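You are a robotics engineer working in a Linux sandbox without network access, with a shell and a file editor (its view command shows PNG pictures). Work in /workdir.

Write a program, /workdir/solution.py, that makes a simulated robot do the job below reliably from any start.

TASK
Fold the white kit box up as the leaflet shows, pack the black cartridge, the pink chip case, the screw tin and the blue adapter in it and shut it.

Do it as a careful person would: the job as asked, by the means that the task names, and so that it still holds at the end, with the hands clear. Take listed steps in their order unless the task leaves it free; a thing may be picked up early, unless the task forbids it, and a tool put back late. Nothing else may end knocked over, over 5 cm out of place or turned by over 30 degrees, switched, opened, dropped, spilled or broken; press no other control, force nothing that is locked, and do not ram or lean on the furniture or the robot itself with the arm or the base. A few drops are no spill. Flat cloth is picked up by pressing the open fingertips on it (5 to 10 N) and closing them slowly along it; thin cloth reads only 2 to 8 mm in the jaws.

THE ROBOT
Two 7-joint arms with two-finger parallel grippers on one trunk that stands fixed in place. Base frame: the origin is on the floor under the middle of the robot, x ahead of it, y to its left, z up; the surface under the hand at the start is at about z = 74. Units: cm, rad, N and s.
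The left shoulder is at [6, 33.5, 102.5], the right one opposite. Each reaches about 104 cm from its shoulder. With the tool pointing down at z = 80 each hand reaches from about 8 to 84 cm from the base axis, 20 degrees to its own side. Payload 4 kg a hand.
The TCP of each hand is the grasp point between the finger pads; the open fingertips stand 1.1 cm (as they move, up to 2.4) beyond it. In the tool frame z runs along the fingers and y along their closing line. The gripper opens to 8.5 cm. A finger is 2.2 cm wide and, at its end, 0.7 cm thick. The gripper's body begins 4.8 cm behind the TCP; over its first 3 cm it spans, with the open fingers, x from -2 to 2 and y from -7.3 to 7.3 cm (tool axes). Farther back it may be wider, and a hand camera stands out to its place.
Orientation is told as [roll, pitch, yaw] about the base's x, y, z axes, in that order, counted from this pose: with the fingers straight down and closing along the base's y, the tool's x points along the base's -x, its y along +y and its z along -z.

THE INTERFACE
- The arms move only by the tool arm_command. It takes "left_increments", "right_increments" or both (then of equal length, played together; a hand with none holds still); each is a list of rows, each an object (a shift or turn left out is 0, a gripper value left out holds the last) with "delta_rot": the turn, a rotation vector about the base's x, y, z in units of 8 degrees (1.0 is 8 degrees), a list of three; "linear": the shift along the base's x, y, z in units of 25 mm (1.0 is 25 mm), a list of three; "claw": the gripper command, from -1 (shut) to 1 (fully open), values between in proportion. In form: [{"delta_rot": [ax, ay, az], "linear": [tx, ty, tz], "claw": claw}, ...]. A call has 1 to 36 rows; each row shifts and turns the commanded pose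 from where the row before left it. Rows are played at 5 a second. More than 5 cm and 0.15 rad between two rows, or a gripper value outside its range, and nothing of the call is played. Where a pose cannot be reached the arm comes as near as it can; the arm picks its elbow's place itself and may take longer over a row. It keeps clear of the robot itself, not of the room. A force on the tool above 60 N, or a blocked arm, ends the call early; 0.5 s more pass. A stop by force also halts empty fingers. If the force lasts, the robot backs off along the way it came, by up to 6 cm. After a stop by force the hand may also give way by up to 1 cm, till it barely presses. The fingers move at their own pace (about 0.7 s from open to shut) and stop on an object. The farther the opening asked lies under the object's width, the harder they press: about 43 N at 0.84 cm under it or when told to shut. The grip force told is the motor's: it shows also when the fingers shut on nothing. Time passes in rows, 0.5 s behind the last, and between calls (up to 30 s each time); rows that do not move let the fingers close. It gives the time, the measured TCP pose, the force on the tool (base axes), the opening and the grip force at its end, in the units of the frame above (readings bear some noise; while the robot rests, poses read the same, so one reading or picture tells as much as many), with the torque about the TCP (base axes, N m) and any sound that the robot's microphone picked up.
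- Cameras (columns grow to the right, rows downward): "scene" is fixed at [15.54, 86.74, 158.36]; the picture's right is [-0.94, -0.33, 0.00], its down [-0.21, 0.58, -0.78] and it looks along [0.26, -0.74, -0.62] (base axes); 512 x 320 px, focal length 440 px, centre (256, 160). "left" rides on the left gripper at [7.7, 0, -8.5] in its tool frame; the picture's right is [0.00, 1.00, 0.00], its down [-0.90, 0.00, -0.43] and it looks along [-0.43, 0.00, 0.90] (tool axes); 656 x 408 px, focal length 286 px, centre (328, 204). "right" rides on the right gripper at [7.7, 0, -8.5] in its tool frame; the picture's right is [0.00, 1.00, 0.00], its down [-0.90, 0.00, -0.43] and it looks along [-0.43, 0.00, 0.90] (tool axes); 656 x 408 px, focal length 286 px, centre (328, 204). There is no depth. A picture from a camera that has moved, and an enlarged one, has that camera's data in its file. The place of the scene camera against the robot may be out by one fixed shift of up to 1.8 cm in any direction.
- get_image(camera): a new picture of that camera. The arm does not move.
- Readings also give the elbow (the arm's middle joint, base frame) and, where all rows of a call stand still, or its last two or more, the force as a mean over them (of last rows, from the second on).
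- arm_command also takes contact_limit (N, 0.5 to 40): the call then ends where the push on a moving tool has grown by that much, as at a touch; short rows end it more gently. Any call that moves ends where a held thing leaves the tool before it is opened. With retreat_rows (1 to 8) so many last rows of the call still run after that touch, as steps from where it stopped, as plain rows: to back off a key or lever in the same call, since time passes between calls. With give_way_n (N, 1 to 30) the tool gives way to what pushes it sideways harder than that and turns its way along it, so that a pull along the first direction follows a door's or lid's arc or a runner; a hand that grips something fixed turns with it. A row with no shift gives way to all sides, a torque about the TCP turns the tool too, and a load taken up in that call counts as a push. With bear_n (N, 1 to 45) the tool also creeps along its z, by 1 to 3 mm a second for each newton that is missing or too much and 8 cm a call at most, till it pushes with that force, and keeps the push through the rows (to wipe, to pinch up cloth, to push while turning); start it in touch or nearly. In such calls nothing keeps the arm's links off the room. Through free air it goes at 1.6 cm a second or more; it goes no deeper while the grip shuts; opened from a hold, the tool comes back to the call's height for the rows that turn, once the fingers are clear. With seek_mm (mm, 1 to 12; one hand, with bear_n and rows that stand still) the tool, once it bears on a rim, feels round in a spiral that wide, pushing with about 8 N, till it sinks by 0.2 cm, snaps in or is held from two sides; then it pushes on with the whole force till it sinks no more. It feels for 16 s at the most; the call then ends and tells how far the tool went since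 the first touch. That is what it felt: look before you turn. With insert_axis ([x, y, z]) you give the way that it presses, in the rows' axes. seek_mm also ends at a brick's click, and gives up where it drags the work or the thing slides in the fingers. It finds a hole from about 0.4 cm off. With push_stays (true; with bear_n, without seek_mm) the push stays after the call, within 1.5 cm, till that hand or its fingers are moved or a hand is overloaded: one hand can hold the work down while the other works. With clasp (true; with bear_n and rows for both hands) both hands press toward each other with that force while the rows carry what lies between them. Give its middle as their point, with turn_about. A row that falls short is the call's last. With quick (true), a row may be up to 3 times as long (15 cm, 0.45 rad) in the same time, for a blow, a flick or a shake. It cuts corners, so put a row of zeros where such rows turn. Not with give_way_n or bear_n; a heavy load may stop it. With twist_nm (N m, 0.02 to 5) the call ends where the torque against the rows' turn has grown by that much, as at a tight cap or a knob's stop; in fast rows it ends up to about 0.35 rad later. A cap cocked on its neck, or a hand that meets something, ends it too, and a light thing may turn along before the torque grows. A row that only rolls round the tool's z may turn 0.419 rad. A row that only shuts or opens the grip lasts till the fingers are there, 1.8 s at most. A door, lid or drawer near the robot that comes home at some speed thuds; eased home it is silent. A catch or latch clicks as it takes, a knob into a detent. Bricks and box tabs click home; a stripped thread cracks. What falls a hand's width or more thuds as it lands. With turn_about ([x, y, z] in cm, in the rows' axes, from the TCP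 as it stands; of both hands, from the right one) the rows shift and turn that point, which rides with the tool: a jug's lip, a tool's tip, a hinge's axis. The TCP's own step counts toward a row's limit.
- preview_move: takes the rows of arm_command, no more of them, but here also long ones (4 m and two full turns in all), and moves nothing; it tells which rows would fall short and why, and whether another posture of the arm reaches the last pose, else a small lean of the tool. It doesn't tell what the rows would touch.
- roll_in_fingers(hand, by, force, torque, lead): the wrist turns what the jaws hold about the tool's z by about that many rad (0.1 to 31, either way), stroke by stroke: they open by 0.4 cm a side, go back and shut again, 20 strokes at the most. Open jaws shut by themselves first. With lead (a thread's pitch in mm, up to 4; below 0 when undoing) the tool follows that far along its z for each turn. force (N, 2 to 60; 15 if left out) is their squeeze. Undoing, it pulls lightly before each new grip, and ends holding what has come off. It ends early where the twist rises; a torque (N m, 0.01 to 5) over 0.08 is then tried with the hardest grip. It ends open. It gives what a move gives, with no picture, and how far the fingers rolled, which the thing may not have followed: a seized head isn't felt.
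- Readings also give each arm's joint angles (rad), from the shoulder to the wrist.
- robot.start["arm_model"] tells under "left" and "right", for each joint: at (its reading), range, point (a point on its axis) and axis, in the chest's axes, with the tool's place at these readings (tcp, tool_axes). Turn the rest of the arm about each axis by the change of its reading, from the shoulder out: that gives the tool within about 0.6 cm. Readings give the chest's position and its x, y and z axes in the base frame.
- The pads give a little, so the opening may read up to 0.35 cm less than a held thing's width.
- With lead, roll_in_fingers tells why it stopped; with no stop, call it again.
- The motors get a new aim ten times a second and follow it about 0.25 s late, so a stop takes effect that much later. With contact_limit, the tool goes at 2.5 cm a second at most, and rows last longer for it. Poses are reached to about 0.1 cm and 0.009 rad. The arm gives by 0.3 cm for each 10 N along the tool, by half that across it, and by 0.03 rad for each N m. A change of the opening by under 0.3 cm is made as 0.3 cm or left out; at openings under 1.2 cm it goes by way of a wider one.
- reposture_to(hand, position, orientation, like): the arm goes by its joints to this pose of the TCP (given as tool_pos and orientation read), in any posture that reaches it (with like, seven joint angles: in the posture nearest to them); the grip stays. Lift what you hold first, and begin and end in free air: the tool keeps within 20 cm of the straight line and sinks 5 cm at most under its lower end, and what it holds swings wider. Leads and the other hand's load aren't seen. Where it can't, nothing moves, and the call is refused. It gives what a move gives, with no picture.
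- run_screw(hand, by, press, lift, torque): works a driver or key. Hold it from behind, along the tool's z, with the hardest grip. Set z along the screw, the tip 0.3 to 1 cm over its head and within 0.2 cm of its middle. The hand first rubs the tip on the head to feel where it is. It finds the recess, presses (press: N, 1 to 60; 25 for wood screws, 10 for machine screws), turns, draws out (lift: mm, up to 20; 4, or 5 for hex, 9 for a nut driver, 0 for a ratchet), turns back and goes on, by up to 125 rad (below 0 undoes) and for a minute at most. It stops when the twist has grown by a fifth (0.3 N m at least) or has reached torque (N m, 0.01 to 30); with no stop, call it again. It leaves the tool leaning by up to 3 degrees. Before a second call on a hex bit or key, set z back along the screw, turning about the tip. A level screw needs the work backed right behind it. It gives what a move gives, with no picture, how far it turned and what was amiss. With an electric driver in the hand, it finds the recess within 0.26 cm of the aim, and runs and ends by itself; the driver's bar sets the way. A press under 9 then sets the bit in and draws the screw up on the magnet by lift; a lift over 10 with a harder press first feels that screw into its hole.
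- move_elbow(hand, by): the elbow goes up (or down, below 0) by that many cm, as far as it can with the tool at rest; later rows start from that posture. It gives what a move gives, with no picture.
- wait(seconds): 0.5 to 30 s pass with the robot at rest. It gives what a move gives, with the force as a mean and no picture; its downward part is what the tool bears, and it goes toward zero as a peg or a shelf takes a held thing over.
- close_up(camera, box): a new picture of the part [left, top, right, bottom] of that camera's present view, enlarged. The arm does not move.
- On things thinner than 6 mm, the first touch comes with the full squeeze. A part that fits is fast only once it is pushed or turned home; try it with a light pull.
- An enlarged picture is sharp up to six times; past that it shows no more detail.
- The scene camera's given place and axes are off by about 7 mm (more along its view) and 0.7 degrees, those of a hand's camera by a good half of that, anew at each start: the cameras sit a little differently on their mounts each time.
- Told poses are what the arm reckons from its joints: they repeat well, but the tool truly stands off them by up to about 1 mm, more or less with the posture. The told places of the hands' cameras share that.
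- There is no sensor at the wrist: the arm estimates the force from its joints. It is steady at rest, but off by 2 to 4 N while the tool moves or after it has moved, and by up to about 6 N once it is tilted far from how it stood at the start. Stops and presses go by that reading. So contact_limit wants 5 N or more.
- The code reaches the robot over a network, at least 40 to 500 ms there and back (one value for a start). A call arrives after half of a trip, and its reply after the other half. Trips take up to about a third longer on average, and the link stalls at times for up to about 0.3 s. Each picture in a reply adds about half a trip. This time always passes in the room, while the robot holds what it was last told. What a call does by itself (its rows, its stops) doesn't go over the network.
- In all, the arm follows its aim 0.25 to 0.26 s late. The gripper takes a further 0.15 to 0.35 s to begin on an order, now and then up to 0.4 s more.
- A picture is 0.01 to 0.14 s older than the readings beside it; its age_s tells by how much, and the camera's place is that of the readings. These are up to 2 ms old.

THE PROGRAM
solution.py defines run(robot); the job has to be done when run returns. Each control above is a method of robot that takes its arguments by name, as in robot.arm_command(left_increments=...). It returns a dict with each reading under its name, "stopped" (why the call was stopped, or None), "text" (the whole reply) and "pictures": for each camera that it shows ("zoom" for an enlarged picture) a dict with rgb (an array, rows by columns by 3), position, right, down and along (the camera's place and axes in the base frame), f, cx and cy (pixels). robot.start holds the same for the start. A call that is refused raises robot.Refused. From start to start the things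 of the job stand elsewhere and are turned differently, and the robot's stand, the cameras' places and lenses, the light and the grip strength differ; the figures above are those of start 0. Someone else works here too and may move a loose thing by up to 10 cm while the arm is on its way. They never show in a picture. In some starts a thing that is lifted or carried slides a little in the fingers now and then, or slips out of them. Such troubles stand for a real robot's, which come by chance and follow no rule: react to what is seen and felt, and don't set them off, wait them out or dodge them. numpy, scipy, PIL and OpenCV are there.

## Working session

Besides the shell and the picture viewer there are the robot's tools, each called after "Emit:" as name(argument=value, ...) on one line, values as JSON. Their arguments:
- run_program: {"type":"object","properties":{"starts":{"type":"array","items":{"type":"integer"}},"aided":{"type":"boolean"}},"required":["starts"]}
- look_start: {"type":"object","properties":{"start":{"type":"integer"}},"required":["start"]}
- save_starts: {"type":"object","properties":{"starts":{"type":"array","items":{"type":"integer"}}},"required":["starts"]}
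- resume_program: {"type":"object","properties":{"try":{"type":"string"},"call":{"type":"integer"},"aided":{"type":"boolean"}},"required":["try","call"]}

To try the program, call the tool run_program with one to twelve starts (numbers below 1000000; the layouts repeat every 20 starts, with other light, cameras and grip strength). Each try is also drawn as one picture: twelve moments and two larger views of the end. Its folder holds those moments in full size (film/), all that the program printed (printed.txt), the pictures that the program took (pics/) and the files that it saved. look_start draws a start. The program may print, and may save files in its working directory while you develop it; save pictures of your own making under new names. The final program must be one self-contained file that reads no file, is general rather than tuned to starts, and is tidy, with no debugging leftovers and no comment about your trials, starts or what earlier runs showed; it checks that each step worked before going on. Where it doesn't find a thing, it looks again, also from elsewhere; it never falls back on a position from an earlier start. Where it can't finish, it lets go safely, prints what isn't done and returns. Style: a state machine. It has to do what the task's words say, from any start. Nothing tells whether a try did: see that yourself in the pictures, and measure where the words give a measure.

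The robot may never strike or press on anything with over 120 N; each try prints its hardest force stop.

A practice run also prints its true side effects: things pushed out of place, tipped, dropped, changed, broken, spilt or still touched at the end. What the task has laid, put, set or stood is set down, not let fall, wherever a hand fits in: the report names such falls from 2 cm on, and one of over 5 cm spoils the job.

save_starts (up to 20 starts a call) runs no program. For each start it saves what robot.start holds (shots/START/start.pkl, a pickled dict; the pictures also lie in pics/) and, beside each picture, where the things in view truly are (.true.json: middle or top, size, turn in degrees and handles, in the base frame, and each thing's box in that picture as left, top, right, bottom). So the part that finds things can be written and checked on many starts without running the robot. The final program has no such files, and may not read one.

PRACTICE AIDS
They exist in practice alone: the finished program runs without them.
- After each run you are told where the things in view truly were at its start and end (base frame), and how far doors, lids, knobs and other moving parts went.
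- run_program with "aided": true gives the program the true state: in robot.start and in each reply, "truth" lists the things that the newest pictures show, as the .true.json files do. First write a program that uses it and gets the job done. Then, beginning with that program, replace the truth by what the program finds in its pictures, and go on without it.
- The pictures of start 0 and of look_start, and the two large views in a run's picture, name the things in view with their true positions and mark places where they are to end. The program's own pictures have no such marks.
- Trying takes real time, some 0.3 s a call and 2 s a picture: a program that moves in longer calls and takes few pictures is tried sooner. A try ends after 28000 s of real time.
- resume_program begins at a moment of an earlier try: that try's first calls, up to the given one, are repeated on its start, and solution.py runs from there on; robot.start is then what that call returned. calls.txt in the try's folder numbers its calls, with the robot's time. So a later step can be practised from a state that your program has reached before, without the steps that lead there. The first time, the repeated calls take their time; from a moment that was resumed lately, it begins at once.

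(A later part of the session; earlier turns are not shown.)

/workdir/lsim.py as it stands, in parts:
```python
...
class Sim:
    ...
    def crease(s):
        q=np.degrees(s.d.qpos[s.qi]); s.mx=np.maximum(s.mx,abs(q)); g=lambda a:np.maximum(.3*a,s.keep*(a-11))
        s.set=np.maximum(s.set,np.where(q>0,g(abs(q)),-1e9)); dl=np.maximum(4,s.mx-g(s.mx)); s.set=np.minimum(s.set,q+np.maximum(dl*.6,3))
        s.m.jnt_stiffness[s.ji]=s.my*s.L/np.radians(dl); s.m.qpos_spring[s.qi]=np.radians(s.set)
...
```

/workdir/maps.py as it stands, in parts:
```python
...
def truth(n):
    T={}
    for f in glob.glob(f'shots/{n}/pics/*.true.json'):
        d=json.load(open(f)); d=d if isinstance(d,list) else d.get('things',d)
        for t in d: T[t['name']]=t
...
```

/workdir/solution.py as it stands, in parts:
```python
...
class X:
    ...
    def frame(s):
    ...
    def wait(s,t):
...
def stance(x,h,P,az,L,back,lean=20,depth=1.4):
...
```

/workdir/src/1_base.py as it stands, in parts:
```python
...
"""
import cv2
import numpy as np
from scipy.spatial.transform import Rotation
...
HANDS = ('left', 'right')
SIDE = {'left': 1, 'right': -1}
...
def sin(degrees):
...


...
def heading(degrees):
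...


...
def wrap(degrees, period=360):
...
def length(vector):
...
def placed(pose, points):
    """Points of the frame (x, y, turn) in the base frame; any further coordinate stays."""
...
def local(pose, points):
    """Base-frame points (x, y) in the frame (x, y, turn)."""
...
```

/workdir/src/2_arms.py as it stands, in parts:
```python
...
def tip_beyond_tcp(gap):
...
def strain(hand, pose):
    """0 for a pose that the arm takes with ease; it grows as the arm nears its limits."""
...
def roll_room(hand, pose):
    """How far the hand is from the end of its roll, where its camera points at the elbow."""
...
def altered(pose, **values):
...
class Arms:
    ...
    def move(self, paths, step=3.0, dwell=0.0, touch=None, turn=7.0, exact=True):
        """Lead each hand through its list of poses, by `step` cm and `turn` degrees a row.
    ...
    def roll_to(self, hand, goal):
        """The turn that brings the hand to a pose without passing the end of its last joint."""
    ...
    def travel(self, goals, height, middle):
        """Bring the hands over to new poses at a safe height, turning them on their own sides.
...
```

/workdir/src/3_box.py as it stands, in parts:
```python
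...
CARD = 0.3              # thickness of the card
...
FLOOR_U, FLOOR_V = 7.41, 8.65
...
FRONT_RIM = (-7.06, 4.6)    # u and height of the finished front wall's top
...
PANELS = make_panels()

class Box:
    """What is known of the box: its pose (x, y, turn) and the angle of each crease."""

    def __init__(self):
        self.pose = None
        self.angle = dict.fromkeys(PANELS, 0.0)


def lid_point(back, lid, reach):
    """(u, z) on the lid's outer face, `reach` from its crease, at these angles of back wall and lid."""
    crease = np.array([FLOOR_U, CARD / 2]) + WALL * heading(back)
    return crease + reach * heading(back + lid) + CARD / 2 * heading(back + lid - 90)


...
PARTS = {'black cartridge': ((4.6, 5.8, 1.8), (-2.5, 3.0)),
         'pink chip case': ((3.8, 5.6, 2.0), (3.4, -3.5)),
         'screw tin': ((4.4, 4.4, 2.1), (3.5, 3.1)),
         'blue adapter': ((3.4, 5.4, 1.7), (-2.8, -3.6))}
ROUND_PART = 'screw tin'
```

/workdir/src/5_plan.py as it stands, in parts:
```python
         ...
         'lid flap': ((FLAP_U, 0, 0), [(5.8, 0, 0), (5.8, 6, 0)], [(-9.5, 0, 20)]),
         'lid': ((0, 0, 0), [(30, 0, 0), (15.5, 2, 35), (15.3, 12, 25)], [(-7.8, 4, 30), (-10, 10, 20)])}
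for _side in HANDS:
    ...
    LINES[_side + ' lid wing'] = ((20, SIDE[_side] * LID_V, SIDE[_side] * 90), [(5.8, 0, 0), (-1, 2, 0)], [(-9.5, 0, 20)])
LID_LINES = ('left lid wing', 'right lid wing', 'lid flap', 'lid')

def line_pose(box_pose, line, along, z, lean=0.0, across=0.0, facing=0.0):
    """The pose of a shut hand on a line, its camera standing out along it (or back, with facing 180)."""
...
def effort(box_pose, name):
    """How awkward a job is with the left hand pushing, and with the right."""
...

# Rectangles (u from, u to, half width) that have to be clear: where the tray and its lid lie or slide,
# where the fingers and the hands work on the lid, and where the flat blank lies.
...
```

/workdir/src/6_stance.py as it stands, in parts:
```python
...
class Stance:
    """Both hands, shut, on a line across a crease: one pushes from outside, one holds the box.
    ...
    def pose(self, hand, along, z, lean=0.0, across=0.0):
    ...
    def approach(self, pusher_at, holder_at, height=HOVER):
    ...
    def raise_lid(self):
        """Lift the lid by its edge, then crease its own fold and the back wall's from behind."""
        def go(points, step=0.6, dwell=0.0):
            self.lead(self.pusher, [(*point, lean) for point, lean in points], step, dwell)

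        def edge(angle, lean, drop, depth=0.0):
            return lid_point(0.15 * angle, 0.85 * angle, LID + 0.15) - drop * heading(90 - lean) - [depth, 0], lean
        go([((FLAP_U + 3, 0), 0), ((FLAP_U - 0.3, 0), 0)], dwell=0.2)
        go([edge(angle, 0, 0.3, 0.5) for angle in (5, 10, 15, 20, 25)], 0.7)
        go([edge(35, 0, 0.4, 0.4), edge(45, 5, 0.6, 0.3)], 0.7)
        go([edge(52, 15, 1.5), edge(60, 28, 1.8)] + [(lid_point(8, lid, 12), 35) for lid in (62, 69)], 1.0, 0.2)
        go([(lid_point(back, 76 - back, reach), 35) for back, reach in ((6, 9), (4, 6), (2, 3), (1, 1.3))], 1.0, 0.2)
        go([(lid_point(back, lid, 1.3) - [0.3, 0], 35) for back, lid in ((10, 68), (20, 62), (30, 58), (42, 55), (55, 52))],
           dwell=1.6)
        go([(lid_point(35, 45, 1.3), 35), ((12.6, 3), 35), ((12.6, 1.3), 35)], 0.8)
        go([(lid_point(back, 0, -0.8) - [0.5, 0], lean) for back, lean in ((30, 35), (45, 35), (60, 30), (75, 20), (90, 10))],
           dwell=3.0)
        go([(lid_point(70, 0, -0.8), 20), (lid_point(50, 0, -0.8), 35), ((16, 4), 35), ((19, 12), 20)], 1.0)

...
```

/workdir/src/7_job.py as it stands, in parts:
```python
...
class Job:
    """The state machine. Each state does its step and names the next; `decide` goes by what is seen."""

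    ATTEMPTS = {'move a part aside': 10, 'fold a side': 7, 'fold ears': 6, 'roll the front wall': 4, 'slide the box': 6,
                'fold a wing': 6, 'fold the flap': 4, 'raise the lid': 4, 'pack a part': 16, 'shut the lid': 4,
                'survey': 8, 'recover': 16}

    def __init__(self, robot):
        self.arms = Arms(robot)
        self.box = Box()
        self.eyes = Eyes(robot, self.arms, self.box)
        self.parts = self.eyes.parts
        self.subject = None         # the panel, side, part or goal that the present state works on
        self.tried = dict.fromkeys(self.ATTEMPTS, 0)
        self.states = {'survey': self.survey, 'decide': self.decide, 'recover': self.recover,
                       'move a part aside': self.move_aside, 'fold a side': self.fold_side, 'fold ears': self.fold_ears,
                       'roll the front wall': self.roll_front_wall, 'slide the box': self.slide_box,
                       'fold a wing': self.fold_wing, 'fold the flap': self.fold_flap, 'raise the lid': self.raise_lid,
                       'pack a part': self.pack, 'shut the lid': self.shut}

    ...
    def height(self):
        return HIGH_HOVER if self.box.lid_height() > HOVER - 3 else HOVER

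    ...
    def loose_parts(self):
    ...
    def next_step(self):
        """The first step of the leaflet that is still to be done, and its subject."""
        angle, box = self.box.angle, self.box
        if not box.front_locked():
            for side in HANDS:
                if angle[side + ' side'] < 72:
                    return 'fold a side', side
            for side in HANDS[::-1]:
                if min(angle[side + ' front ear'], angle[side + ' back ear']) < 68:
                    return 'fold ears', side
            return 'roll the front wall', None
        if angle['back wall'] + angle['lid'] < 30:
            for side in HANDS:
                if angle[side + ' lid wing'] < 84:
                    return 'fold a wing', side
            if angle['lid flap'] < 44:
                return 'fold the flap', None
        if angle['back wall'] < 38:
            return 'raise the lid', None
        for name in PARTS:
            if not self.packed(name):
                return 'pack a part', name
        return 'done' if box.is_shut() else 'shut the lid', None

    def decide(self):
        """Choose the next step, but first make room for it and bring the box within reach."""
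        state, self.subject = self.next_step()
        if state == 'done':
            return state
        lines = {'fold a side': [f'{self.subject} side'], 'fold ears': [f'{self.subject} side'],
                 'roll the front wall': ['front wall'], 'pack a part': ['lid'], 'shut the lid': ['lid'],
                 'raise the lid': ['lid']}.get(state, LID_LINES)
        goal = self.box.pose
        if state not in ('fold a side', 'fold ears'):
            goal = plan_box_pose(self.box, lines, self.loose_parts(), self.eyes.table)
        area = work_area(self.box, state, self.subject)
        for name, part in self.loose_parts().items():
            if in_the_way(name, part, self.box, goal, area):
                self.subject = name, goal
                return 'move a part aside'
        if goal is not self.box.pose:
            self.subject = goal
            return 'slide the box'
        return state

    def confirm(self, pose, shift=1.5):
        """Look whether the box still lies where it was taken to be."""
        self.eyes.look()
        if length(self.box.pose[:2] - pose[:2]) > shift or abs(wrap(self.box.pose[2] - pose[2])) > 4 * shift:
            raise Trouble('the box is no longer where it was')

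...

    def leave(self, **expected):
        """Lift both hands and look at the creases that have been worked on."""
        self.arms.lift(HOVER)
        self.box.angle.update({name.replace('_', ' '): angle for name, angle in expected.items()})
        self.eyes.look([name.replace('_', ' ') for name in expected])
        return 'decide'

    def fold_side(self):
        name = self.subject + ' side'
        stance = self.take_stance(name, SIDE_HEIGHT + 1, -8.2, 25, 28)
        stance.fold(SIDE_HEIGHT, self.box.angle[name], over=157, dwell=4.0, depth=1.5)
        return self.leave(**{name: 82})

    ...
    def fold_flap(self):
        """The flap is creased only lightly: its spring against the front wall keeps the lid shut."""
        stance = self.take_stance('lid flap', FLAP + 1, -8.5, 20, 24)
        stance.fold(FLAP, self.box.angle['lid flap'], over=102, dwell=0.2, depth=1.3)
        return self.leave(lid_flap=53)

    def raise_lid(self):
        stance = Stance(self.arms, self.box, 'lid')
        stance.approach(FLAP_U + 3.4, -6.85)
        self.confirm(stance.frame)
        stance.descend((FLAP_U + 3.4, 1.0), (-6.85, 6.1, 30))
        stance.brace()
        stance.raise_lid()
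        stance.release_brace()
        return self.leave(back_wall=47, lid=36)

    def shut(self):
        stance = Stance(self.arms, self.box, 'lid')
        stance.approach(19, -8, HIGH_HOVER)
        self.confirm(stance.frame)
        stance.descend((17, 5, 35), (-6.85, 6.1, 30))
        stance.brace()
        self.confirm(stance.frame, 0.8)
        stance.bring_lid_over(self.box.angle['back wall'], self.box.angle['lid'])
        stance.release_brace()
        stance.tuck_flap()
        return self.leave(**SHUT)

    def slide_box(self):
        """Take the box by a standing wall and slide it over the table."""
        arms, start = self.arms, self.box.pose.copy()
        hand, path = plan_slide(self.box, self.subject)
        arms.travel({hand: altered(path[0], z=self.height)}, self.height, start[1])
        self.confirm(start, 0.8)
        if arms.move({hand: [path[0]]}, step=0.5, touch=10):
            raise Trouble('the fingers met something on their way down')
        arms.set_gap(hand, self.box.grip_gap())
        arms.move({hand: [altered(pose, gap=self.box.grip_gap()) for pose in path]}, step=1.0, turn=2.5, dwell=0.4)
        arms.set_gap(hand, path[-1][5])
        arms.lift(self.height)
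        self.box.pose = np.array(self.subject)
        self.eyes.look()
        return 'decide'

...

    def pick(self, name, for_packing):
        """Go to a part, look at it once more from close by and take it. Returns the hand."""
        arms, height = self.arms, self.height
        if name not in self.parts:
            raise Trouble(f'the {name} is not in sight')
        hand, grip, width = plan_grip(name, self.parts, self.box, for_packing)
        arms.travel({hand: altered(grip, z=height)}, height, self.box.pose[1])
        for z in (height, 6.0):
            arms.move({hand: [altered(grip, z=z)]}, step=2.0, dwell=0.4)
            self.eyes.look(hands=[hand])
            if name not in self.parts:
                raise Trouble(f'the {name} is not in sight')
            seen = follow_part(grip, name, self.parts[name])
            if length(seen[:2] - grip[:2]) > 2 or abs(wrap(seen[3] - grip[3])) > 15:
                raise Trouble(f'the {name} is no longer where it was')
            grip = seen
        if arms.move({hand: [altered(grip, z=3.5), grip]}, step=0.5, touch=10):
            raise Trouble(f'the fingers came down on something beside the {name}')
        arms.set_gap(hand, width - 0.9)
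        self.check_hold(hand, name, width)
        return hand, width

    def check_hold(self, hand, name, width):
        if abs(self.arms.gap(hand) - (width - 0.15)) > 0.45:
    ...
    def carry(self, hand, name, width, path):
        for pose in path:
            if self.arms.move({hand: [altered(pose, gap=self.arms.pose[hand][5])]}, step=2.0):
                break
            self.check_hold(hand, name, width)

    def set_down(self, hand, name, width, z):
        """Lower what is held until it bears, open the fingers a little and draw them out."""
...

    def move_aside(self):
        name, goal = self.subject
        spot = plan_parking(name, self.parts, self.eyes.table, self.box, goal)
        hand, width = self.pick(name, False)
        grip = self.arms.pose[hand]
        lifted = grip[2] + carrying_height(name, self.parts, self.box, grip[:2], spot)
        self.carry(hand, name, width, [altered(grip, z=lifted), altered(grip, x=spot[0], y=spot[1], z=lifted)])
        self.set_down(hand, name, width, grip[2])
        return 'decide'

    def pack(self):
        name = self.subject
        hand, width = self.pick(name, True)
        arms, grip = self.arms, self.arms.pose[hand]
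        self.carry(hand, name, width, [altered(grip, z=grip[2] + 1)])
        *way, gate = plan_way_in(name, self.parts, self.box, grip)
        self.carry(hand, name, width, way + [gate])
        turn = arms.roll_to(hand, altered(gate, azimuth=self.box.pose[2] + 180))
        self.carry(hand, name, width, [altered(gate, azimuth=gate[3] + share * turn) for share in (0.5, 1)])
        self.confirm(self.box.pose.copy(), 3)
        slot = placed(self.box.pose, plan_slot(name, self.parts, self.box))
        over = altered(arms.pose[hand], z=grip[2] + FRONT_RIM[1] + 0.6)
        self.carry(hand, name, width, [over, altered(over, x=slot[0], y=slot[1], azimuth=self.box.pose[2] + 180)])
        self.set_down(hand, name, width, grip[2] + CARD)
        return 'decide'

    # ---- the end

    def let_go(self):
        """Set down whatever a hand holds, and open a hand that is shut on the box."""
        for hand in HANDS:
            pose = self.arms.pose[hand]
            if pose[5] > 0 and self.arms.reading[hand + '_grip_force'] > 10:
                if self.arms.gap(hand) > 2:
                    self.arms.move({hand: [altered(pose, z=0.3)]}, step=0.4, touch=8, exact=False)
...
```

```bash
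cd /workdir && python3 - <<'E'
s=open('src/3_box.py').read()
a=s.index('class Box:'); b=s.index('def lid_point')
s=s[:a]+'''LOCKED = {'left side': 90, 'right side': 90, 'left front ear': 90, 'right front ear': 90,
          'front wall': 89, 'wall top': 88, 'inner wall': 91}
SHUT = {'back wall': 90, 'lid': 91, 'lid flap': 88, 'left back ear': 90, 'right back ear': 90}


def panel_frames(angle):
    """name: (rotation, shift) that take a panel from its place in the blank to its place in the box."""
    frames = {}
    for name, (parent, point, axis, _) in PANELS.items():
        outer, shift = frames[parent] if parent else (np.eye(3), np.array([0, 0, CARD / 2]))
        cross = np.array([[0, 0, axis[1]], [0, 0, -axis[0]], [-axis[1], axis[0], 0]])
        turn = np.eye(3) + sin(angle[name]) * cross + (1 - cos(angle[name])) * cross @ cross
        point = np.array([*point, 0.0])
        frames[name] = outer @ turn, shift + outer @ (point - turn @ point)
    return frames


def along_path(corners, spacing):
    """Points on the straight lines through these corners, at most `spacing` apart."""
    corners = np.asarray(corners, float)
    legs = [np.linspace(a, b, int(length((b - a)[:3]) / spacing) + 1, endpoint=False) for a, b in zip(corners, corners[1:])]
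    return np.concatenate(legs + [corners[-1:]])


class Box:
    """What is known of the box: its pose (x, y, turn) and the angle of each crease."""

    def __init__(self):
        self.pose = None
        self.angle = dict.fromkeys(PANELS, 0.0)

    def points(self):
        """Points on the edges of all panels, in the box frame."""
        return np.concatenate([along_path(PANELS[name][3] + PANELS[name][3][:1], 0.8) @ turn[:, :2].T + shift
                               for name, (turn, shift) in panel_frames(self.angle).items()])

    def top(self):
        return self.points()[:, 2].max()

    def front_locked(self):
        return self.angle['front wall'] > 80 and self.angle['wall top'] + self.angle['inner wall'] > 165

    def lid_down(self):
        return self.angle['back wall'] + self.angle['lid'] < 30

    def is_shut(self):
        return self.angle['back wall'] > 82 and self.angle['back wall'] + self.angle['lid'] > 174


'''+s[b:]
open('src/3_box.py','w').write(s)

s=open('src/5_plan.py').read()
s=s.replace("""[(-7.8, 4, 30), (-10, 10, 20)])}""","""[(-7.8, 4, 30), (-10, 10, 20)]),
         'shutting': ((0, 0, 0), [(18, 5, 35), (20, 22, 0)], [(-7.8, 4, 30), (-10, 10, 20)])}""")
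s=s[:s.index('# Rectangles')]+'''# Areas are lists of rectangles (u from, u to, half width).
TRAY_AREA = [(-11, 13, 10.3)]
LID_AREA = [(12, 25, 12.5), (25, 29.5, 8.5)]
BLANK_AREA = [(-17.5, 13, 13.5)] + LID_AREA
SIDE_FINGER_AREA = [(-1.8, 1.8, 16.6)]
FRONT_FINGER_AREA = [(-20.3, -16, 2)]
LID_FINGER_AREA = [(5, 15, 12.5), (18.2, 21.8, 15.4), (29, 33, 2.2)]
HAND_AREA = [(-6, 1, 18), (29, 36, 4)]      # to be kept clear of things that are not the job's


def footprint(box):
    return TRAY_AREA + LID_AREA * int(box.lid_down()) if box.front_locked() else BLANK_AREA


def area_points(area, spacing=2.0):
    grids = [np.meshgrid(np.linspace(first, last, int((last - first) / spacing) + 2),
                         np.linspace(-half, half, int(2 * half / spacing) + 2)) for first, last, half in area]
    return np.concatenate([np.stack(grid, -1).reshape(-1, 2) for grid in grids])


def area_distance(area, points):
    """From points (u, v) to the nearest of an area's rectangles."""
    u, v = points[..., 0], np.abs(points[..., 1])
    return np.min([np.hypot(np.maximum(np.maximum(first - u, u - last), 0), np.maximum(v - half, 0))
                   for first, last, half in area], 0)


def part_outline(name, pose):
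    """Points round a part's top; its pose's turn is the direction of its length."""
    width, size, height = PARTS[name][0]
    ring = heading(np.arange(0, 361, 45.0))
    if name != ROUND_PART:
        ring = np.round(ring)
    return placed(pose, along_path(np.c_[ring * [size / 2, width / 2], np.full(9, height)], 1.0))


def in_the_way(name, part, box, goal, finger_area):
    """Whether a part lies where the box slides to its goal, or where the fingers then work."""
    outline = part_outline(name, part)

    def touches(area, pose):
        return area_distance(area, local(pose[..., None, :], outline)).min(-1) < 0.1
    slides = length(goal - box.pose) > 0
    passed = [touches(footprint(box), box.pose + share * (goal - box.pose)) & slides for share in (0.25, 0.5, 0.75, 1)]
    return np.any(passed + [touches(area, goal) for area in [finger_area] if area], 0)


def plan_box_pose(box, lines, finger_area, parts, table):
    """The pose nearest to the box's own in which these lines are in easy reach and have room."""
    steps = np.meshgrid(np.arange(-20, 12.1, 1.0), np.arange(-16, 16.1, 2.0), np.arange(-50, 50.1, 5.0))
    steps = np.stack(steps, -1).reshape(-1, 3)
    goals = box.pose + steps
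    stays = length(steps) == 0
    slack = np.where(stays, 1.0 if box.front_locked() else 2.5, 0)
    cost = 0.1 * length(steps[:, :2]) + 0.02 * np.abs(steps[:, 2]) - 3 * stays
    cost += 3 * sum(np.maximum(effort(goals, name).min(0) - slack, 0) for name in lines)
    feet = box.points()
    feet = feet[feet[:, 2] < 0.5][::6, :2]
    cost += 5 * np.maximum(table.front - placed(goals[:, None], feet)[..., 0].min(1), 0) * ~stays
    cost += sum(4.0 * in_the_way(name, part, box, goals, finger_area) for name, part in parts.items())
    best = np.union1d(np.argsort(cost)[:1500], np.flatnonzero(stays))
    covered = [(goals[best], footprint(box) + HAND_AREA[:1 + box.lid_down()] * int(box.front_locked())),
               (box.pose + steps[best] / 2, footprint(box))]
    cost = cost[best] + sum(0.7 * table.taken(placed(poses[:, None], area_points(area))).sum(1) for poses, area in covered)
    return goals[best[cost.argmin()]]


def awkwardness(hand, poses):
    return np.max(strain(hand, poses) + 0.05 * np.maximum(35 - roll_room(hand, poses), 0))


def plan_slide(box, goal):
    """The hand that takes the box by a wall, its poses on the way to the goal, and its opening when shut."""
    if box.front_locked():
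        walls, gap = [(FRONT_RIM[0], 0, 90)], 0.85
    else:
        walls, gap = [(0, SIDE[side] * FLOOR_V, 0) for side in HANDS], 0.1
    poses = np.linspace(box.pose, goal, 6)
    options = [(hand, line_pose(poses, wall, 0, 1.5, facing=facing)) for hand in HANDS for wall in walls for facing in (0, 180)]
    hand, path = min(options, key=lambda option: awkwardness(*option) - 0.002 * SIDE[option[0]] * option[1][0, 1])
    path[:, 5] = 3.8
    return hand, path, gap


def clearance(poses, points, held=0.0):
    """Least room between these points and an upright hand that comes down into each of these poses.

    `held` is the length of a part between the fingers.
    """
    poses = np.atleast_2d(poses)[:, None]
    x, y = np.moveaxis(local(poses[..., [0, 1, 3]], points), -1, 0)
    y, half, rise = np.abs(y), poses[..., 5] / 2, points[:, 2] - poses[..., 2]
    # from which height on, x from and to, y from and to
    solids = [(-0.1, -FINGER, FINGER, half, half + 1.3), (2.8, -2, 2, half, half + 2.3), (5.5, -2, 2, 0, 7.3),
              (10, -5.3, 10.3, 0, 4.6)] + [(-0.7, -held / 2, held / 2, 0, half + 0.45)] * (held > 0)
    room = [np.where(rise > z, np.maximum(np.maximum(x0 - x, x - x1), np.maximum(y0 - y, y - y1)), 99)
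            for z, x0, x1, y0, y1 in solids]
    return np.min(room, (0, 2))


def obstacles(name, parts, box):
    return np.concatenate([placed(box.pose, box.points())]
                          + [part_outline(other, part) for other, part in parts.items() if other != name])


def plan_way(name, parts, box, grip, goal):
    """The lowest way on which a held part gets from its place to a point, and the room on that way."""
    points = obstacles(name, parts, box)
    u, v = local(box.pose, grip)
    corners = [[]] + [[placed(box.pose, (u, np.sign(v) * max(abs(v), wide)))] for wide in (15, 20)]
    ways = [[altered(grip, x=x, y=y, z=grip[2] + lift) for x, y in [grip[:2]] + corner + [goal]]
            for lift in (1.0, 2.7) for corner in corners]
    rooms = [min(clearance(along_path(way, 2)[1:], points, PARTS[name][0][1]).min(), 0.8) for way in ways]
    return ways[np.argmax(rooms)], max(rooms)


def gate_for(part, box):
    """The spot beside the box from which a part is lifted over the wall."""
    return placed(box.pose, (-2.5, 14.5 * np.sign(local(box.pose, part)[1])))


def plan_grip(name, parts, box, goal, for_packing):
    """The best way to take a part that is to go to a point: (cost, hand, pose, width gripped)."""
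    part, size = parts[name], PARTS[name][0]
    points = obstacles(name, parts, box)
    options = []
    for offset in range(0, 360, 30 if name == ROUND_PART else 180 if for_packing else 90):
        width = size[offset // 90 % 2]
        grips = [np.r_[part[:2], 0.5, part[2] + offset, 0, width + spare] for spare in (2.2, 1.3)]
        rooms = np.minimum(clearance(grips, points), 0.6)
        grip = grips[rooms.argmax()]
        way, room = plan_way(name, parts, box, altered(grip, gap=width - 0.9), goal)
        for hand in HANDS:
            cost = 10 * (0.6 - rooms.max()) + 5 * (0.8 - room) + awkwardness(hand, np.array(way))
            cost += 0.02 * max(SIDE[hand] * (box.pose[1] - part[1]), 0) + 0.001 * abs(wrap(grip[3] - box.pose[2] - 180))
            options.append((cost, hand, grip, width))
    return min(options, key=lambda option: option[0])


def follow_part(grip, name, part):
    """A planned grip, moved to where the part is now seen."""
    turn = 0 if name == ROUND_PART else wrap(part[2] - grip[3], 90)
    return altered(grip, x=part[0], y=part[1], azimuth=grip[3] + turn)


def plan_slot(name, parts, box):
    """The part's place in the box: its own, or the nearest one with room if that is taken."""
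    (width, size, _), slot = PARTS[name]
    offsets = np.stack(np.meshgrid(np.arange(-7, 7.1, 0.25), np.arange(-8, 8.1, 0.25)), -1).reshape(-1, 2)
    spots = slot + offsets
    spots = spots[(np.abs(spots[:, 0] - 0.3) + size / 2 < 6.2) & (np.abs(spots[:, 1]) + width / 2 < 5.6)]
    poses = np.c_[placed(box.pose, spots), np.tile([0.8, box.pose[2] + 180, 0, width], (len(spots), 1))]
    others = [part_outline(other, part) for other, part in parts.items() if other != name]
    room = clearance(poses, np.concatenate(others), size) if others else 1
    return spots[np.argmin(length(spots - slot) + 10 * np.maximum(0.6 - room, 0))]


def plan_parking(name, parts, table, box, goal):
    """The nearest free spot for a part, clear of the work that is still to come."""
    offsets = np.stack(np.meshgrid(*[np.arange(-30, 30.1, 1.0)] * 2), -1).reshape(-1, 2)
    spots = parts[name][:2] + offsets
    fingers = LID_FINGER_AREA + (SIDE_FINGER_AREA + FRONT_FINGER_AREA) * (not box.front_locked())
    room = [area_distance(footprint(box), local(pose, spots)) for pose in np.linspace(box.pose, goal, 5)]
    room += [area_distance(fingers, local(goal, spots)), spots[:, 0] - table.front + 1]
    room += [length(spots - part[:2]) - 5 for other, part in parts.items() if other != name]
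    cost = length(offsets) + 30 * np.maximum(4.5 - np.min(room, 0), 0)
    cost += 10 * table.taken(spots[:, None] + area_points([(-4, 4, 4)])).sum(1)
    cost += 20 * (local(goal, spots)[:, 1] * local(box.pose, parts[name])[1] < 0)
    cost += 10 * np.min([strain(hand, np.c_[spots, np.zeros((len(spots), 4))]) for hand in HANDS], 0)
    return spots[cost.argmin()]


'''
open('src/5_plan.py','w').write(s)

s=open('src/7_job.py').read()
s=s.replace("self.box.lid_height()","self.box.top()").replace("if angle['back wall'] + angle['lid'] < 30:","if box.lid_down():")
a=s.index("        lines = {'fold a side'"); b=s.index("    def confirm")
s=s[:a]+'''        lines, finger_area = self.NEEDS[state]
        box, loose = self.box, self.loose_parts()
        goal = plan_box_pose(box, lines, finger_area, loose, self.eyes.table) if lines else box.pose
        blocking = [name for name, part in loose.items() if in_the_way(name, part, box, goal, finger_area)]
        if state == 'pack a part' and self.subject in loose:
            gate = gate_for(loose[self.subject], box)
            costs = [plan_grip(self.subject, self.parts, box, gate, packing)[0] for packing in (True, False)]
            blocking += [self.subject] * int(costs[0] > costs[1] + 5)
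        if blocking:
            self.subject = blocking[0], goal
            return 'move a part aside'
        if length(goal - box.pose) > 0:
            self.subject = goal
            return 'slide the box'
        return state

'''+s[b:]
s=s.replace("""'survey': 8, 'recover': 16}
""","""'survey': 8, 'recover': 16}
    # For each step: the lines that have to be in reach, and where the fingers need room.
    NEEDS = {'fold a side': ((), SIDE_FINGER_AREA), 'fold ears': ((), []),
             'roll the front wall': (['front wall'], FRONT_FINGER_AREA), 'fold a wing': (LID_LINES, LID_FINGER_AREA),
             'fold the flap': (LID_LINES[2:], LID_FINGER_AREA), 'raise the lid': (['lid'], LID_FINGER_AREA),
             'pack a part': (['shutting'], []), 'shut the lid': (['shutting'], [])}
""")
s=s.replace("""    def leave(self, **expected):""","""    def leave(self, expected):""").replace("""self.box.angle.update({name.replace('_', ' '): angle for name, angle in expected.items()})
        self.eyes.look([name.replace('_', ' ') for name in expected])""","""self.box.angle.update(expected)
        self.eyes.look(expected)""")
s=s.replace("self.leave(**","self.leave(").replace("self.leave(lid_flap=53)","self.leave({'lid flap': 53})").replace("self.leave(back_wall=47, lid=36)","self.leave({'back wall': 47, 'lid': 36})")
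s=s.replace("""        stance = Stance(self.arms, self.box, 'lid')
        stance.approach(19""","""        stance = Stance(self.arms, self.box, 'shutting')
        stance.approach(19""")
s=s.replace("hand, path = plan_slide","hand, path, gap = plan_slide").replace("self.box.grip_gap()","gap")
a=s.index("    def pick("); b=s.index("        arms.travel({hand: altered(grip")
s=s[:a]+'''    def pick(self, name, goal, for_packing):
        """Go to a part, look at it once more from close by, take it and bring it low over the table to a point."""
        arms, height = self.arms, self.height
        _, hand, grip, width = plan_grip(name, self.parts, self.box, goal, for_packing)
'''+s[b:]
s=s.replace("""        self.check_hold(hand, name, width)
        return hand, width
""","""        self.check_hold(hand, name, width)
        self.carry(hand, name, width, plan_way(name, self.parts, self.box, arms.pose[hand], goal)[0])
        return hand, width
""")
s=s.replace("""            if self.arms.move({hand: [altered(pose, gap=self.arms.pose[hand][5])]}, step=2.0):
                break
""","""            self.arms.move({hand: [pose]}, step=2.0)
""")
a=s.index("    def move_aside("); b=s.index("    # ---- the end")
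s=s[:a]+'''    def move_aside(self):
        name, goal = self.subject
        hand, width = self.pick(name, plan_parking(name, self.parts, self.eyes.table, self.box, goal), False)
        self.set_down(hand, name, width, GRIP_HEIGHT)
        return 'decide'

    def pack(self):
        name, arms, box = self.subject, self.arms, self.box
        if name not in self.parts:
            print(f'The {name} is not in sight.')
            return 'survey'
        hand, width = self.pick(name, gate_for(self.parts[name], box), True)
        gate = arms.pose[hand]
        turn = arms.roll_to(hand, altered(gate, azimuth=box.pose[2] + 180))
        self.carry(hand, name, width, [altered(gate, azimuth=gate[3] + share * turn) for share in (0.5, 1)])
        self.confirm(box.pose.copy(), 3)
        slot = placed(box.pose, plan_slot(name, self.parts, box))
        over = altered(arms.pose[hand], z=GRIP_HEIGHT + FRONT_RIM[1] + 0.6)
        self.carry(hand, name, width, [over, altered(over, x=slot[0], y=slot[1], azimuth=box.pose[2] + 180)])
        self.set_down(hand, name, width, GRIP_HEIGHT + CARD)
        return 'decide'

'''+s[b:]
open('src/7_job.py','w').write(s)
s=open('src/5_plan.py').read()
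s=s.replace("np.r_[part[:2], 0.5, part[2]","np.r_[part[:2], GRIP_HEIGHT, part[2]").replace("np.tile([0.8,","np.tile([GRIP_HEIGHT + CARD,")
open('src/5_plan.py','w').write(s)
s=open('src/3_box.py').read()
s=s.replace("ROUND_PART = 'screw tin'\n","ROUND_PART = 'screw tin'\nGRIP_HEIGHT = 0.5       # of the fingertips above a part's foot\n")
open('src/3_box.py','w').write(s)
E
cat > src/stub.py <<'E'
class StubTable:
    front = None
    def taken(s, p): return (p[..., 1] < s.y) | (p[..., 0] > s.front + 53)

class Eyes:
    def __init__(s, robot, arms, box):
        s.robot, s.arms, s.box, s.parts, s.table = robot, arms, box, {}, StubTable()
    def sync(s):
        T = TRUTH; b = T['box']
        yaw = b['yaw'] + 90.
        if s.box.pose is not None: yaw = s.box.pose[2] + wrap(yaw - s.box.pose[2])
        s.box.pose = np.array([*b['centre'][:2], yaw])
        for n in PANELS:
            if n in T: s.box.angle[n] = T[n]['now']
        for n in PARTS:
            if n in T: s.parts[n] = np.array([*T[n]['centre'][:2], T[n]['yaw'] + 90.])
    def look(s, creases=(), hands=HANDS):
        for h in hands: s.robot.get_image(camera=h)
        s.sync()
    def survey(s):
        s.robot.get_image(camera='scene')
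        for x, y, az, lean in ((36, 20, 180, 0), (56, 20, 0, -10), (48, 22, 90, 0)):
            s.arms.travel({h: (x, SIDE[h] * y, 24, SIDE[h] * az, lean, 0) for h in HANDS}, 24, 0)
            s.look()
        if s.table.front is None:
            s.table.front = placed(s.box.pose, s.box.points())[:, 0].min()
            s.table.y = TRUTH['fire button']['centre'][1] + 4 if 'fire button' in TRUTH else -38
E
cat > src/dev.py <<'E'
# ---------------- dev logging
import pickle, time
TRUTH = {}; LOG = []; DEV = {'n': 0, 'last': {}, 'verbose': VERBOSE}
AB = {'left side':'SL','right side':'SR','left front ear':'fl','right front ear':'fr','left back ear':'bl','right back ear':'br','front wall':'F','wall top':'T','inner wall':'I','back wall':'B','lid':'L','left lid wing':'wl','right lid wing':'wr','lid flap':'fp'}
def take_truth(r):
    for t in r.get('truth') or []:
        TRUTH[t['name'].replace('white kit box', '').strip() or 'box'] = t
def changes(key='last'):
    last = DEV.setdefault(key, {}); o = ''
    for n, a in AB.items():
        if n in TRUTH and abs(TRUTH[n]['now'] - last.get(n, 0)) > 1.5:
            last[n] = TRUTH[n]['now']; o += f' {a}={last[n]:.0f}'
    for n in ['box'] + list(PARTS):
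        if n in TRUTH:
            t = TRUTH[n]; q = np.r_[t['centre'], t['yaw'] / 5, t.get('tilt', 0) / 5]
            if n not in last or np.abs(q - last[n]).max() > 0.35:
                last[n] = q; o += f" {n.split()[0]}({q[0]:.1f} {q[1]:.1f} {q[2]-74:.1f} y{wrap(t['yaw']+90):.0f}" + (f" t{t['tilt']}" if t.get('tilt') else '') + ')'
    return o
def note(*a): DEV['file'].write(' '.join(map(str, a)) + '\n'); DEV['file'].flush()
class Spy:
    def __init__(s, robot):
        s.r = robot; s.Refused = robot.Refused; s.start = robot.start
        if 'left_tool_pos' not in s.start: s.start = robot.wait(seconds=0.5)
        take_truth(robot.start); s.keep('start', s.start, {})
    def keep(s, name, r, k):
        e = {a: b for a, b in r.items() if a not in ('pictures', 'arm_model')}
        e.update(call=DEV['n'], what=name, state=DEV.get('state'), pictures={c: {a: b for a, b in p.items() if a != 'rgb'} for c, p in r.get('pictures', {}).items()})
        LOG.append(e)
    def __getattr__(s, name):
        def f(**k):
            DEV['n'] += 1
            r = getattr(s.r, name)(**k); take_truth(r); s.keep(name, r, k)
            if name == 'arm_command':
                o = f"#{DEV['n']}"; job = DEV.get('job'); P = job.box.pose if job and job.box.pose is not None else np.zeros(3)
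                for h in HANDS:
                    if h + '_increments' in k:
                        ax = Rotation.from_euler('xyz', r[h + '_orientation']).as_matrix() @ TOOL_DOWN
                        p = np.array(r[h + '_tool_pos']) + ax[:, 2] * tip_beyond_tcp(r[h + '_grip_width']); q = local(P, p); F = local(P * [0, 0, 1], r[h + '_force'])
                        o += f" {h[0].upper()}[{q[0]:.1f} {q[1]:.1f} {p[2]-74:.2f}|{F[0]:.0f} {F[1]:.0f} {r[h + '_force'][2]:.0f}" + (f"|w{r[h + '_grip_width']} {r[h + '_grip_force']:.0f}N" if r[h + '_grip_width'] > .05 else '') + (f"|j7 {np.degrees(r[h + '_joint angles'][6]):.0f}" if p[2] > 84 else '') + ']'
                ex = [l for l in r['text'].split('\n') if l and not l.startswith(('clock', 'left_', 'right_', 'chest', 'left joints', 'right joints', 'stops so far', 'truth'))]
                note(o, changes(), *(['  !', str(ex)[:300]] if ex else []))
            elif (c := changes()): note(f"#{DEV['n']} {name}", c)
            return r
        return f
def run(robot):
    DEV['file'] = open('log.txt', 'w')
    job = DEV['job'] = Job(Spy(robot))
    def wrapped(name, f):
        def g():
            DEV['state'] = name
            if name != 'decide': note(f"== {name} {job.subject if isinstance(job.subject, str) else np.round(job.subject, 1) if isinstance(job.subject, np.ndarray) else job.subject and job.subject[0]} #{DEV['n']} t={job.arms.reading['clock']:.0f}")
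            if STOP and STOP(job, name): raise SystemExit
            try: return f()
            except Trouble as t: note('!! ', t); raise
            finally:
                if name != 'decide' and VERBOSE: print(f"#{DEV['n']} {name}:{changes('state')}" if False else f"#{DEV['n']} {name}:{changes('st')}")
        return g
    job.states = {n: wrapped(n, f) for n, f in job.states.items()}
    try: job.run()
    except SystemExit: pass
    finally:
        pickle.dump(LOG, open('log.pkl', 'wb')); print('calls', DEV['n'], 'clock', job.arms.reading['clock'])
E
cat > build <<'E'
#!/bin/bash
# ./build final | stub | dev  [extra file]
cd /workdir
case $1 in
 final) cat src/[1-7]_*.py > solution.py;;
 stub) (cat src/[1-35-7]_*.py; echo "VERBOSE=${V:-0}; STOP=None"; cat src/stub.py src/dev.py $2) > solution.py;;
 dev) (cat src/[1-7]_*.py; echo "VERBOSE=${V:-0}; STOP=None"; cat src/dev.py $2) > solution.py;;
esac
python3 -m py_compile solution.py && python3 -c "import solution"
E
chmod +x build; V=1 ./build stub
cat > v/dry.py <<'E'
"kinematic dry run: checks code paths only"
import sys; sys.path.insert(0,'.')
from solution import *
import solution
from maps import truth
np.set_printoptions(precision=1,suppress=True,linewidth=200)
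import time
for n in range(20):
    t=truth(n); b=t['white kit box']; box=Box(); box.pose=np.array([*b['centre'][:2],b['yaw']+90.]); parts={k:np.array([*t[k]['centre'][:2],t[k]['yaw']+90.]) for k in PARTS if k in t}
    tb=StubTable(); tb.front=placed(box.pose,box.points())[:,0].min(); tb.y=t['fire button']['centre'][1]+4 if 'fire button' in t else -38
    o=f'{n} {box.pose}'; t0=time.time()
    for state,ang in (('fold a side',{}),('roll the front wall',{'left side':80,'right side':80,'left front ear':82,'right front ear':82,'left back ear':82,'right back ear':82}),('fold a wing',LOCKED),('fold the flap',{'left lid wing':94,'right lid wing':94}),('pack a part',{'lid flap':53,'back wall':47,'lid':36})):
        box.angle.update(ang); lines,fa=Job.NEEDS[state]
        for it in range(5):
            goal=plan_box_pose(box,lines,fa,parts,tb) if lines else box.pose
            bl=[k for k,p in parts.items() if in_the_way(k,p,box,goal,fa)]
            if bl:
                k=bl[0]; sp=plan_parking(k,parts,tb,box,goal); c=plan_grip(k,parts,box,sp,False); o+=f' | park {k[:4]} {sp-parts[k][:2]} c{c[0]:.1f}'; parts[k][:2]=sp
            elif length(goal-box.pose)>0:
                h,p,g=plan_slide(box,goal); o+=f' | {state[:9]} slide {goal} {h[0]} {awkwardness(h,p):.1f}'; box.pose=goal
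            else: break
    for k in PARTS:
        if k in parts:
            c=plan_grip(k,parts,box,gate_for(parts[k],box),True); sl=plan_slot(k,parts,box); parts[k]=np.r_[placed(box.pose,sl),box.pose[2]]; o+=f' {c[1][0]}{c[0]:.1f}'+('' if np.allclose(sl,PARTS[k][1]) else f'{sl}')
    print(o,'%.1fs'%(time.time()-t0))
E
python3 v/dry.py
```

```text
0 [ 43.8  -5.9 -10. ] | park blue [-2. -2.] c0.1 | fold a wi slide [ 38.8  -3.9 -15. ] r 0.0 | pack a pa slide [ 37.8  -3.9 -20. ] r 0.0 l0.2 l0.3 r0.0 r0.3 2.5s
1 [ 48.1   2.3 -35. ] | park scre [-15.   3.] c0.0 | fold a wi slide [ 42.1  -1.7 -30. ] l 0.0 l0.5 l0.0 r0.0 r0.0 2.9s
2 [40.   1.7 20. ] l0.0 l0.0 r0.0 r0.1 1.7s
3 [46.3 -1.2  7. ] | fold a wi slide [38.3 -1.2 17. ] r 0.0 | pack a pa slide [38.3  0.8 22. ] r 0.0 l1.7 r15.1 r0.0 r0.1 2.3s
4 [44.4  4.5  2. ] | fold a wi slide [39.4  4.5 17. ] l 0.0 l0.3 l1.4 r0.0 r0.0 2.2s
5 [42.6 -6.8 11. ] | park blue [-2. -2.] c0.1 | fold a wi slide [ 36.6 -10.8   1. ] r 0.0 | pack a pa slide [ 34.6 -12.8   1. ] r 0.0 l0.0 l0.2 r0.1 r0.1 2.6s
6 [ 41.1   6.1 106. ] l0.0 l0.0 r0.0 r0.2 2.0s
7 [53.7 -4.5  0. ] | park blue [23.  1.] c0.0 | fold a wi slide [ 48.7 -18.5  50. ] r 0.0 | pack a pa slide [ 48.7 -18.5  60. ] r 0.0 l1.0 l17.6 r0.1 r0.1 3.2s
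8 [ 53.6  -8.6 -20. ] | park scre [-4. -5.] c0.0 | fold a wi slide [ 46.6  -0.6 -70. ] r 0.0 l0.0 l0.0 r0.0 r1.7 2.9s
9 [ 37.9 -13.  -12. ] l0.1 r0.4 r0.0 l1.2 1.8s
10 [ 44.5  -4.  -36. ] | fold a wi slide [ 41.5  -2.  -31. ] l 0.0 l0.1 l1.6 r0.0 r0.0 2.6s
11 [41.9 -1.6  0. ] | park blue [ 0. -2.] c0.0 | fold a wi slide [ 41.9  -1.6 -25. ] r 0.0 l0.1 l0.1 l0.4 l0.5 2.1s
12 [45.1  3.5 99. ] | park pink [2. 2.] c0.0 l0.1 l0.1 r0.0 r0.1 1.6s
13 [49.2 -6.2 -9. ] | fold a wi slide [ 43.2  -0.2 -29. ] r 0.0 r0.3 l0.8 r0.0 r1.7 2.4s
14 [51.9 -6.9 17. ] | fold a wi slide [ 46.9 -14.9  57. ] r 0.0 l2.4 l0.0 r0.0 r0.1 2.2s
15 [41.4 -2.5 25. ] | fold a wi slide [ 36.4   1.5 -15. ] r 0.0 l0.2 l0.1 r0.0 r1.7 2.5s
16 [ 48.2  -5.9 -16. ] | fold a wi slide [ 41.2  -5.9 -21. ] r 0.0 l0.2 l0.1 r0.0 r0.2 2.8s
17 [44.6 -3.1 15. ] | fold a wi slide [ 41.6  -1.1 -25. ] r 0.0 l0.1 l0.2 r0.0 r1.5 2.7s
18 [ 49.4 -14.6  29. ] | fold a wi slide [ 48.4 -20.6  54. ] r 0.0 l2.0 r0.7 l0.2 r0.1 3.3s
19 [ 39.9 -13.1  -8. ] | pack a pa slide [ 39.9 -13.1 -23. ] r 0.0 r0.4 l0.2 r0.0 r1.7 2.3s
```

```bash
cd /workdir && sed -i "s/'shutting': ((0, 0, 0), \[(18, 5, 35), (20, 22, 0)\]/'shutting': ((0, 0, 0), [(15.4, 4, 35), (18, 22, 0)]/; s/LID_LINES = ('left lid wing', 'right lid wing', 'lid flap', 'lid')/LID_LINES = ('left lid wing', 'right lid wing', 'lid flap', 'lid', 'shutting')/" src/5_plan.py && sed -i "s/stance.approach(19, -8, HIGH_HOVER)/stance.approach(17, -8, HIGH_HOVER)/; s/stance.descend((17, 5, 35)/stance.descend((14.5, 4.6, 35)/; s/'raise the lid': (\['lid'\]/'raise the lid': (LID_LINES[3:]/" src/7_job.py && sed -i "s/((19, 12), 20)/((17, 12), 20)/" src/6_stance.py && V=1 ./build stub && python3 - <<'E'
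from solution import *
from maps import truth
np.set_printoptions(precision=1,suppress=True,linewidth=200)
t=truth(3); box=Box(); box.pose=np.array([38.3,0.8,22]); box.angle.update(LOCKED); box.angle.update({'left back ear':82,'right back ear':82,'left lid wing':94,'right lid wing':94,'lid flap':53,'back wall':47,'lid':36})
k='pink chip case'; parts={k:np.array([*t[k]['centre'][:2],t[k]['yaw']+90.])}; print(parts,local(box.pose,parts[k]))
P=obstacles(k,parts,box)
for o in (0,180):
    g=np.r_[parts[k][:2],.5,parts[k][2]+o,0,6]; print(clearance(g,P)); w,r=plan_way(k,parts,box,altered(g,gap=2.9),gate_for(parts[k],box)); print(np.array(w),r,clearance(along_path(w,2),P,5.6))
E
python3 v/dry.py | cut -c1-170
```

```text
{'pink chip case': array([ 46.8,  18.6, -49. ])} [14.5 13.3]
[-0.6]
[[ 46.8  18.6   3.2 -49.    0.    2.9]
 [ 44.3  24.8   3.2 -49.    0.    2.9]
 [ 30.6  13.3   3.2 -49.    0.    2.9]] -0.8895211567310497 [-0.6 -0.   0.5  1.1  1.6 -0.1 -0.3 -0.8 -0.9 -0.6 -0.8 -0.7  1.3  2.1]
[-0.6]
[[ 46.8  18.6   1.5 131.    0.    2.9]
 [ 46.2  20.2   1.5 131.    0.    2.9]
 [ 30.6  13.3   1.5 131.    0.    2.9]] 0.19981311225126852 [-0.6  0.2  0.4  0.3  0.9  1.4  2.   2.3  2.2  2.2  2.1]
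0 [ 43.8  -5.9 -10. ] | park blue [-2. -2.] c0.1 | fold a wi slide [ 38.8  -3.9 -15. ] r 0.0 l0.2 l0.3 r0.0 r0.1 2.7s
1 [ 48.1   2.3 -35. ] | park scre [-15.   3.] c0.0 | fold a wi slide [ 42.1  -1.7 -30. ] l 0.0 l0.5 l0.0 r0.0 r0.0 3.7s
2 [40.   1.7 20. ] l0.0 l0.0 r0.0 r0.1 3.0s
3 [46.3 -1.2  7. ] | park pink [-1.  3.] c0.0 | fold a wi slide [40.3  0.8 22. ] r 0.0 l1.6 r0.5 r0.0 r0.1 5.2s
4 [44.4  4.5  2. ] | fold a wi slide [39.4  4.5 17. ] l 0.0 l0.3 l1.4 r0.0 r0.0 3.4s
5 [42.6 -6.8 11. ] | park blue [-2. -2.] c0.1 | fold a wi slide [ 36.6 -10.8   1. ] r 0.0 l0.0 l0.2 r0.1 r0.1 3.7s
6 [ 41.1   6.1 106. ] l0.0 l0.0 r0.0 r0.2 3.7s
7 [53.7 -4.5  0. ] | park blue [-3. -6.] c0.0 | fold a wi slide [ 48.7 -16.5  50. ] r 0.0 l1.0 l22.7 r0.1 r0.1 4.1s
8 [ 53.6  -8.6 -20. ] | park scre [-4. -5.] c0.0 | fold a wi slide [ 46.6  -0.6 -70. ] r 0.0 l0.0 l0.0 r0.0 r1.7 3.3s
9 [ 37.9 -13.  -12. ] l0.1 r0.4 r0.0 l1.2 2.0s
10 [ 44.5  -4.  -36. ] | fold a wi slide [ 41.5  -2.  -31. ] l 0.0 l0.1 l1.6 r0.0 r0.0 2.4s
11 [41.9 -1.6  0. ] | park blue [ 0. -2.] c0.0 | fold a wi slide [ 41.9  -1.6 -25. ] r 0.0 l0.1 l0.1 l0.4 l0.5 1.6s
12 [45.1  3.5 99. ] | park pink [2. 2.] c0.0 l0.1 l0.1 r0.0 r0.1 1.3s
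13 [49.2 -6.2 -9. ] | fold a wi slide [ 42.2  -4.2 -24. ] r 0.0 l0.1 l0.8 r0.0 r1.7 1.6s
14 [51.9 -6.9 17. ] | fold a wi slide [ 46.9 -14.9  57. ] r 0.0 l2.4 l0.0 r0.0 r0.1 1.6s
15 [41.4 -2.5 25. ] | fold a wi slide [ 46.4 -12.5  60. ] r 0.0 l0.4 l1.1 r0.0 r5.2 1.7s
16 [ 48.2  -5.9 -16. ] | fold a wi slide [ 41.2  -5.9 -21. ] r 0.0 l0.2 l0.1 r0.0 r0.2 1.7s
17 [44.6 -3.1 15. ] | fold a wi slide [ 41.6  -1.1 -25. ] r 0.0 l0.1 l0.2 r0.0 r1.5 1.7s
18 [ 49.4 -14.6  29. ] | fold a wi slide [ 46.4 -22.6  59. ] r 0.0 l2.3 r0.8 l0.1 r0.1 1.6s
19 [ 39.9 -13.1  -8. ] r0.4 l0.2 r0.0 r1.1 1.2s
```

```bash
cd /workdir && python3 - <<'E'
s=open('src/5_plan.py').read()
a=s.index("        for hand in HANDS:\n            cost = 10 * (0.6"); b=s.index("    return min(options, key=lambda option: option[0])")
s=s[:a]+'''        for hand, lean in product(HANDS, (0,) if for_packing else (0, -15, -30, 15)):
            tilt = np.array([0, 0, FINGER * abs(sin(lean)), 0, lean, 0])
            cost = 10 * (0.6 - rooms.max()) + 5 * (0.8 - room) + awkwardness(hand, way + tilt) + 0.1 * abs(lean)
            cost += 0.02 * max(SIDE[hand] * (box.pose[1] - part[1]), 0) + 0.001 * abs(wrap(grip[3] - box.pose[2] - 180))
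            options.append((cost, hand, grip + tilt, width))
'''+s[b:]
s=s.replace("cost += 10 * np.min([strain(hand, np.c_[spots, np.zeros((len(spots), 4))]) for hand in HANDS], 0)","cost += 10 * np.min([strain(hand, np.c_[spots + [2, 0], np.zeros((len(spots), 4))]) for hand in HANDS], 0)")
open('src/5_plan.py','w').write(s)
s=open('src/1_base.py').read()
s=s.replace("import cv2\n","from itertools import product\n\nimport cv2\n")
open('src/1_base.py','w').write(s)
s=open('src/7_job.py').read()
s=s.replace("""        self.set_down(hand, name, width, GRIP_HEIGHT)
""","""        self.set_down(hand, name, width, GRIP_HEIGHT + FINGER * abs(sin(self.arms.pose[hand][4])))
""").replace("costs[0] > costs[1] + 5","costs[0] > max(costs[1] + 1, 3.5)")
open('src/7_job.py','w').write(s)
E
V=1 ./build stub
```

```text
(no output)
```

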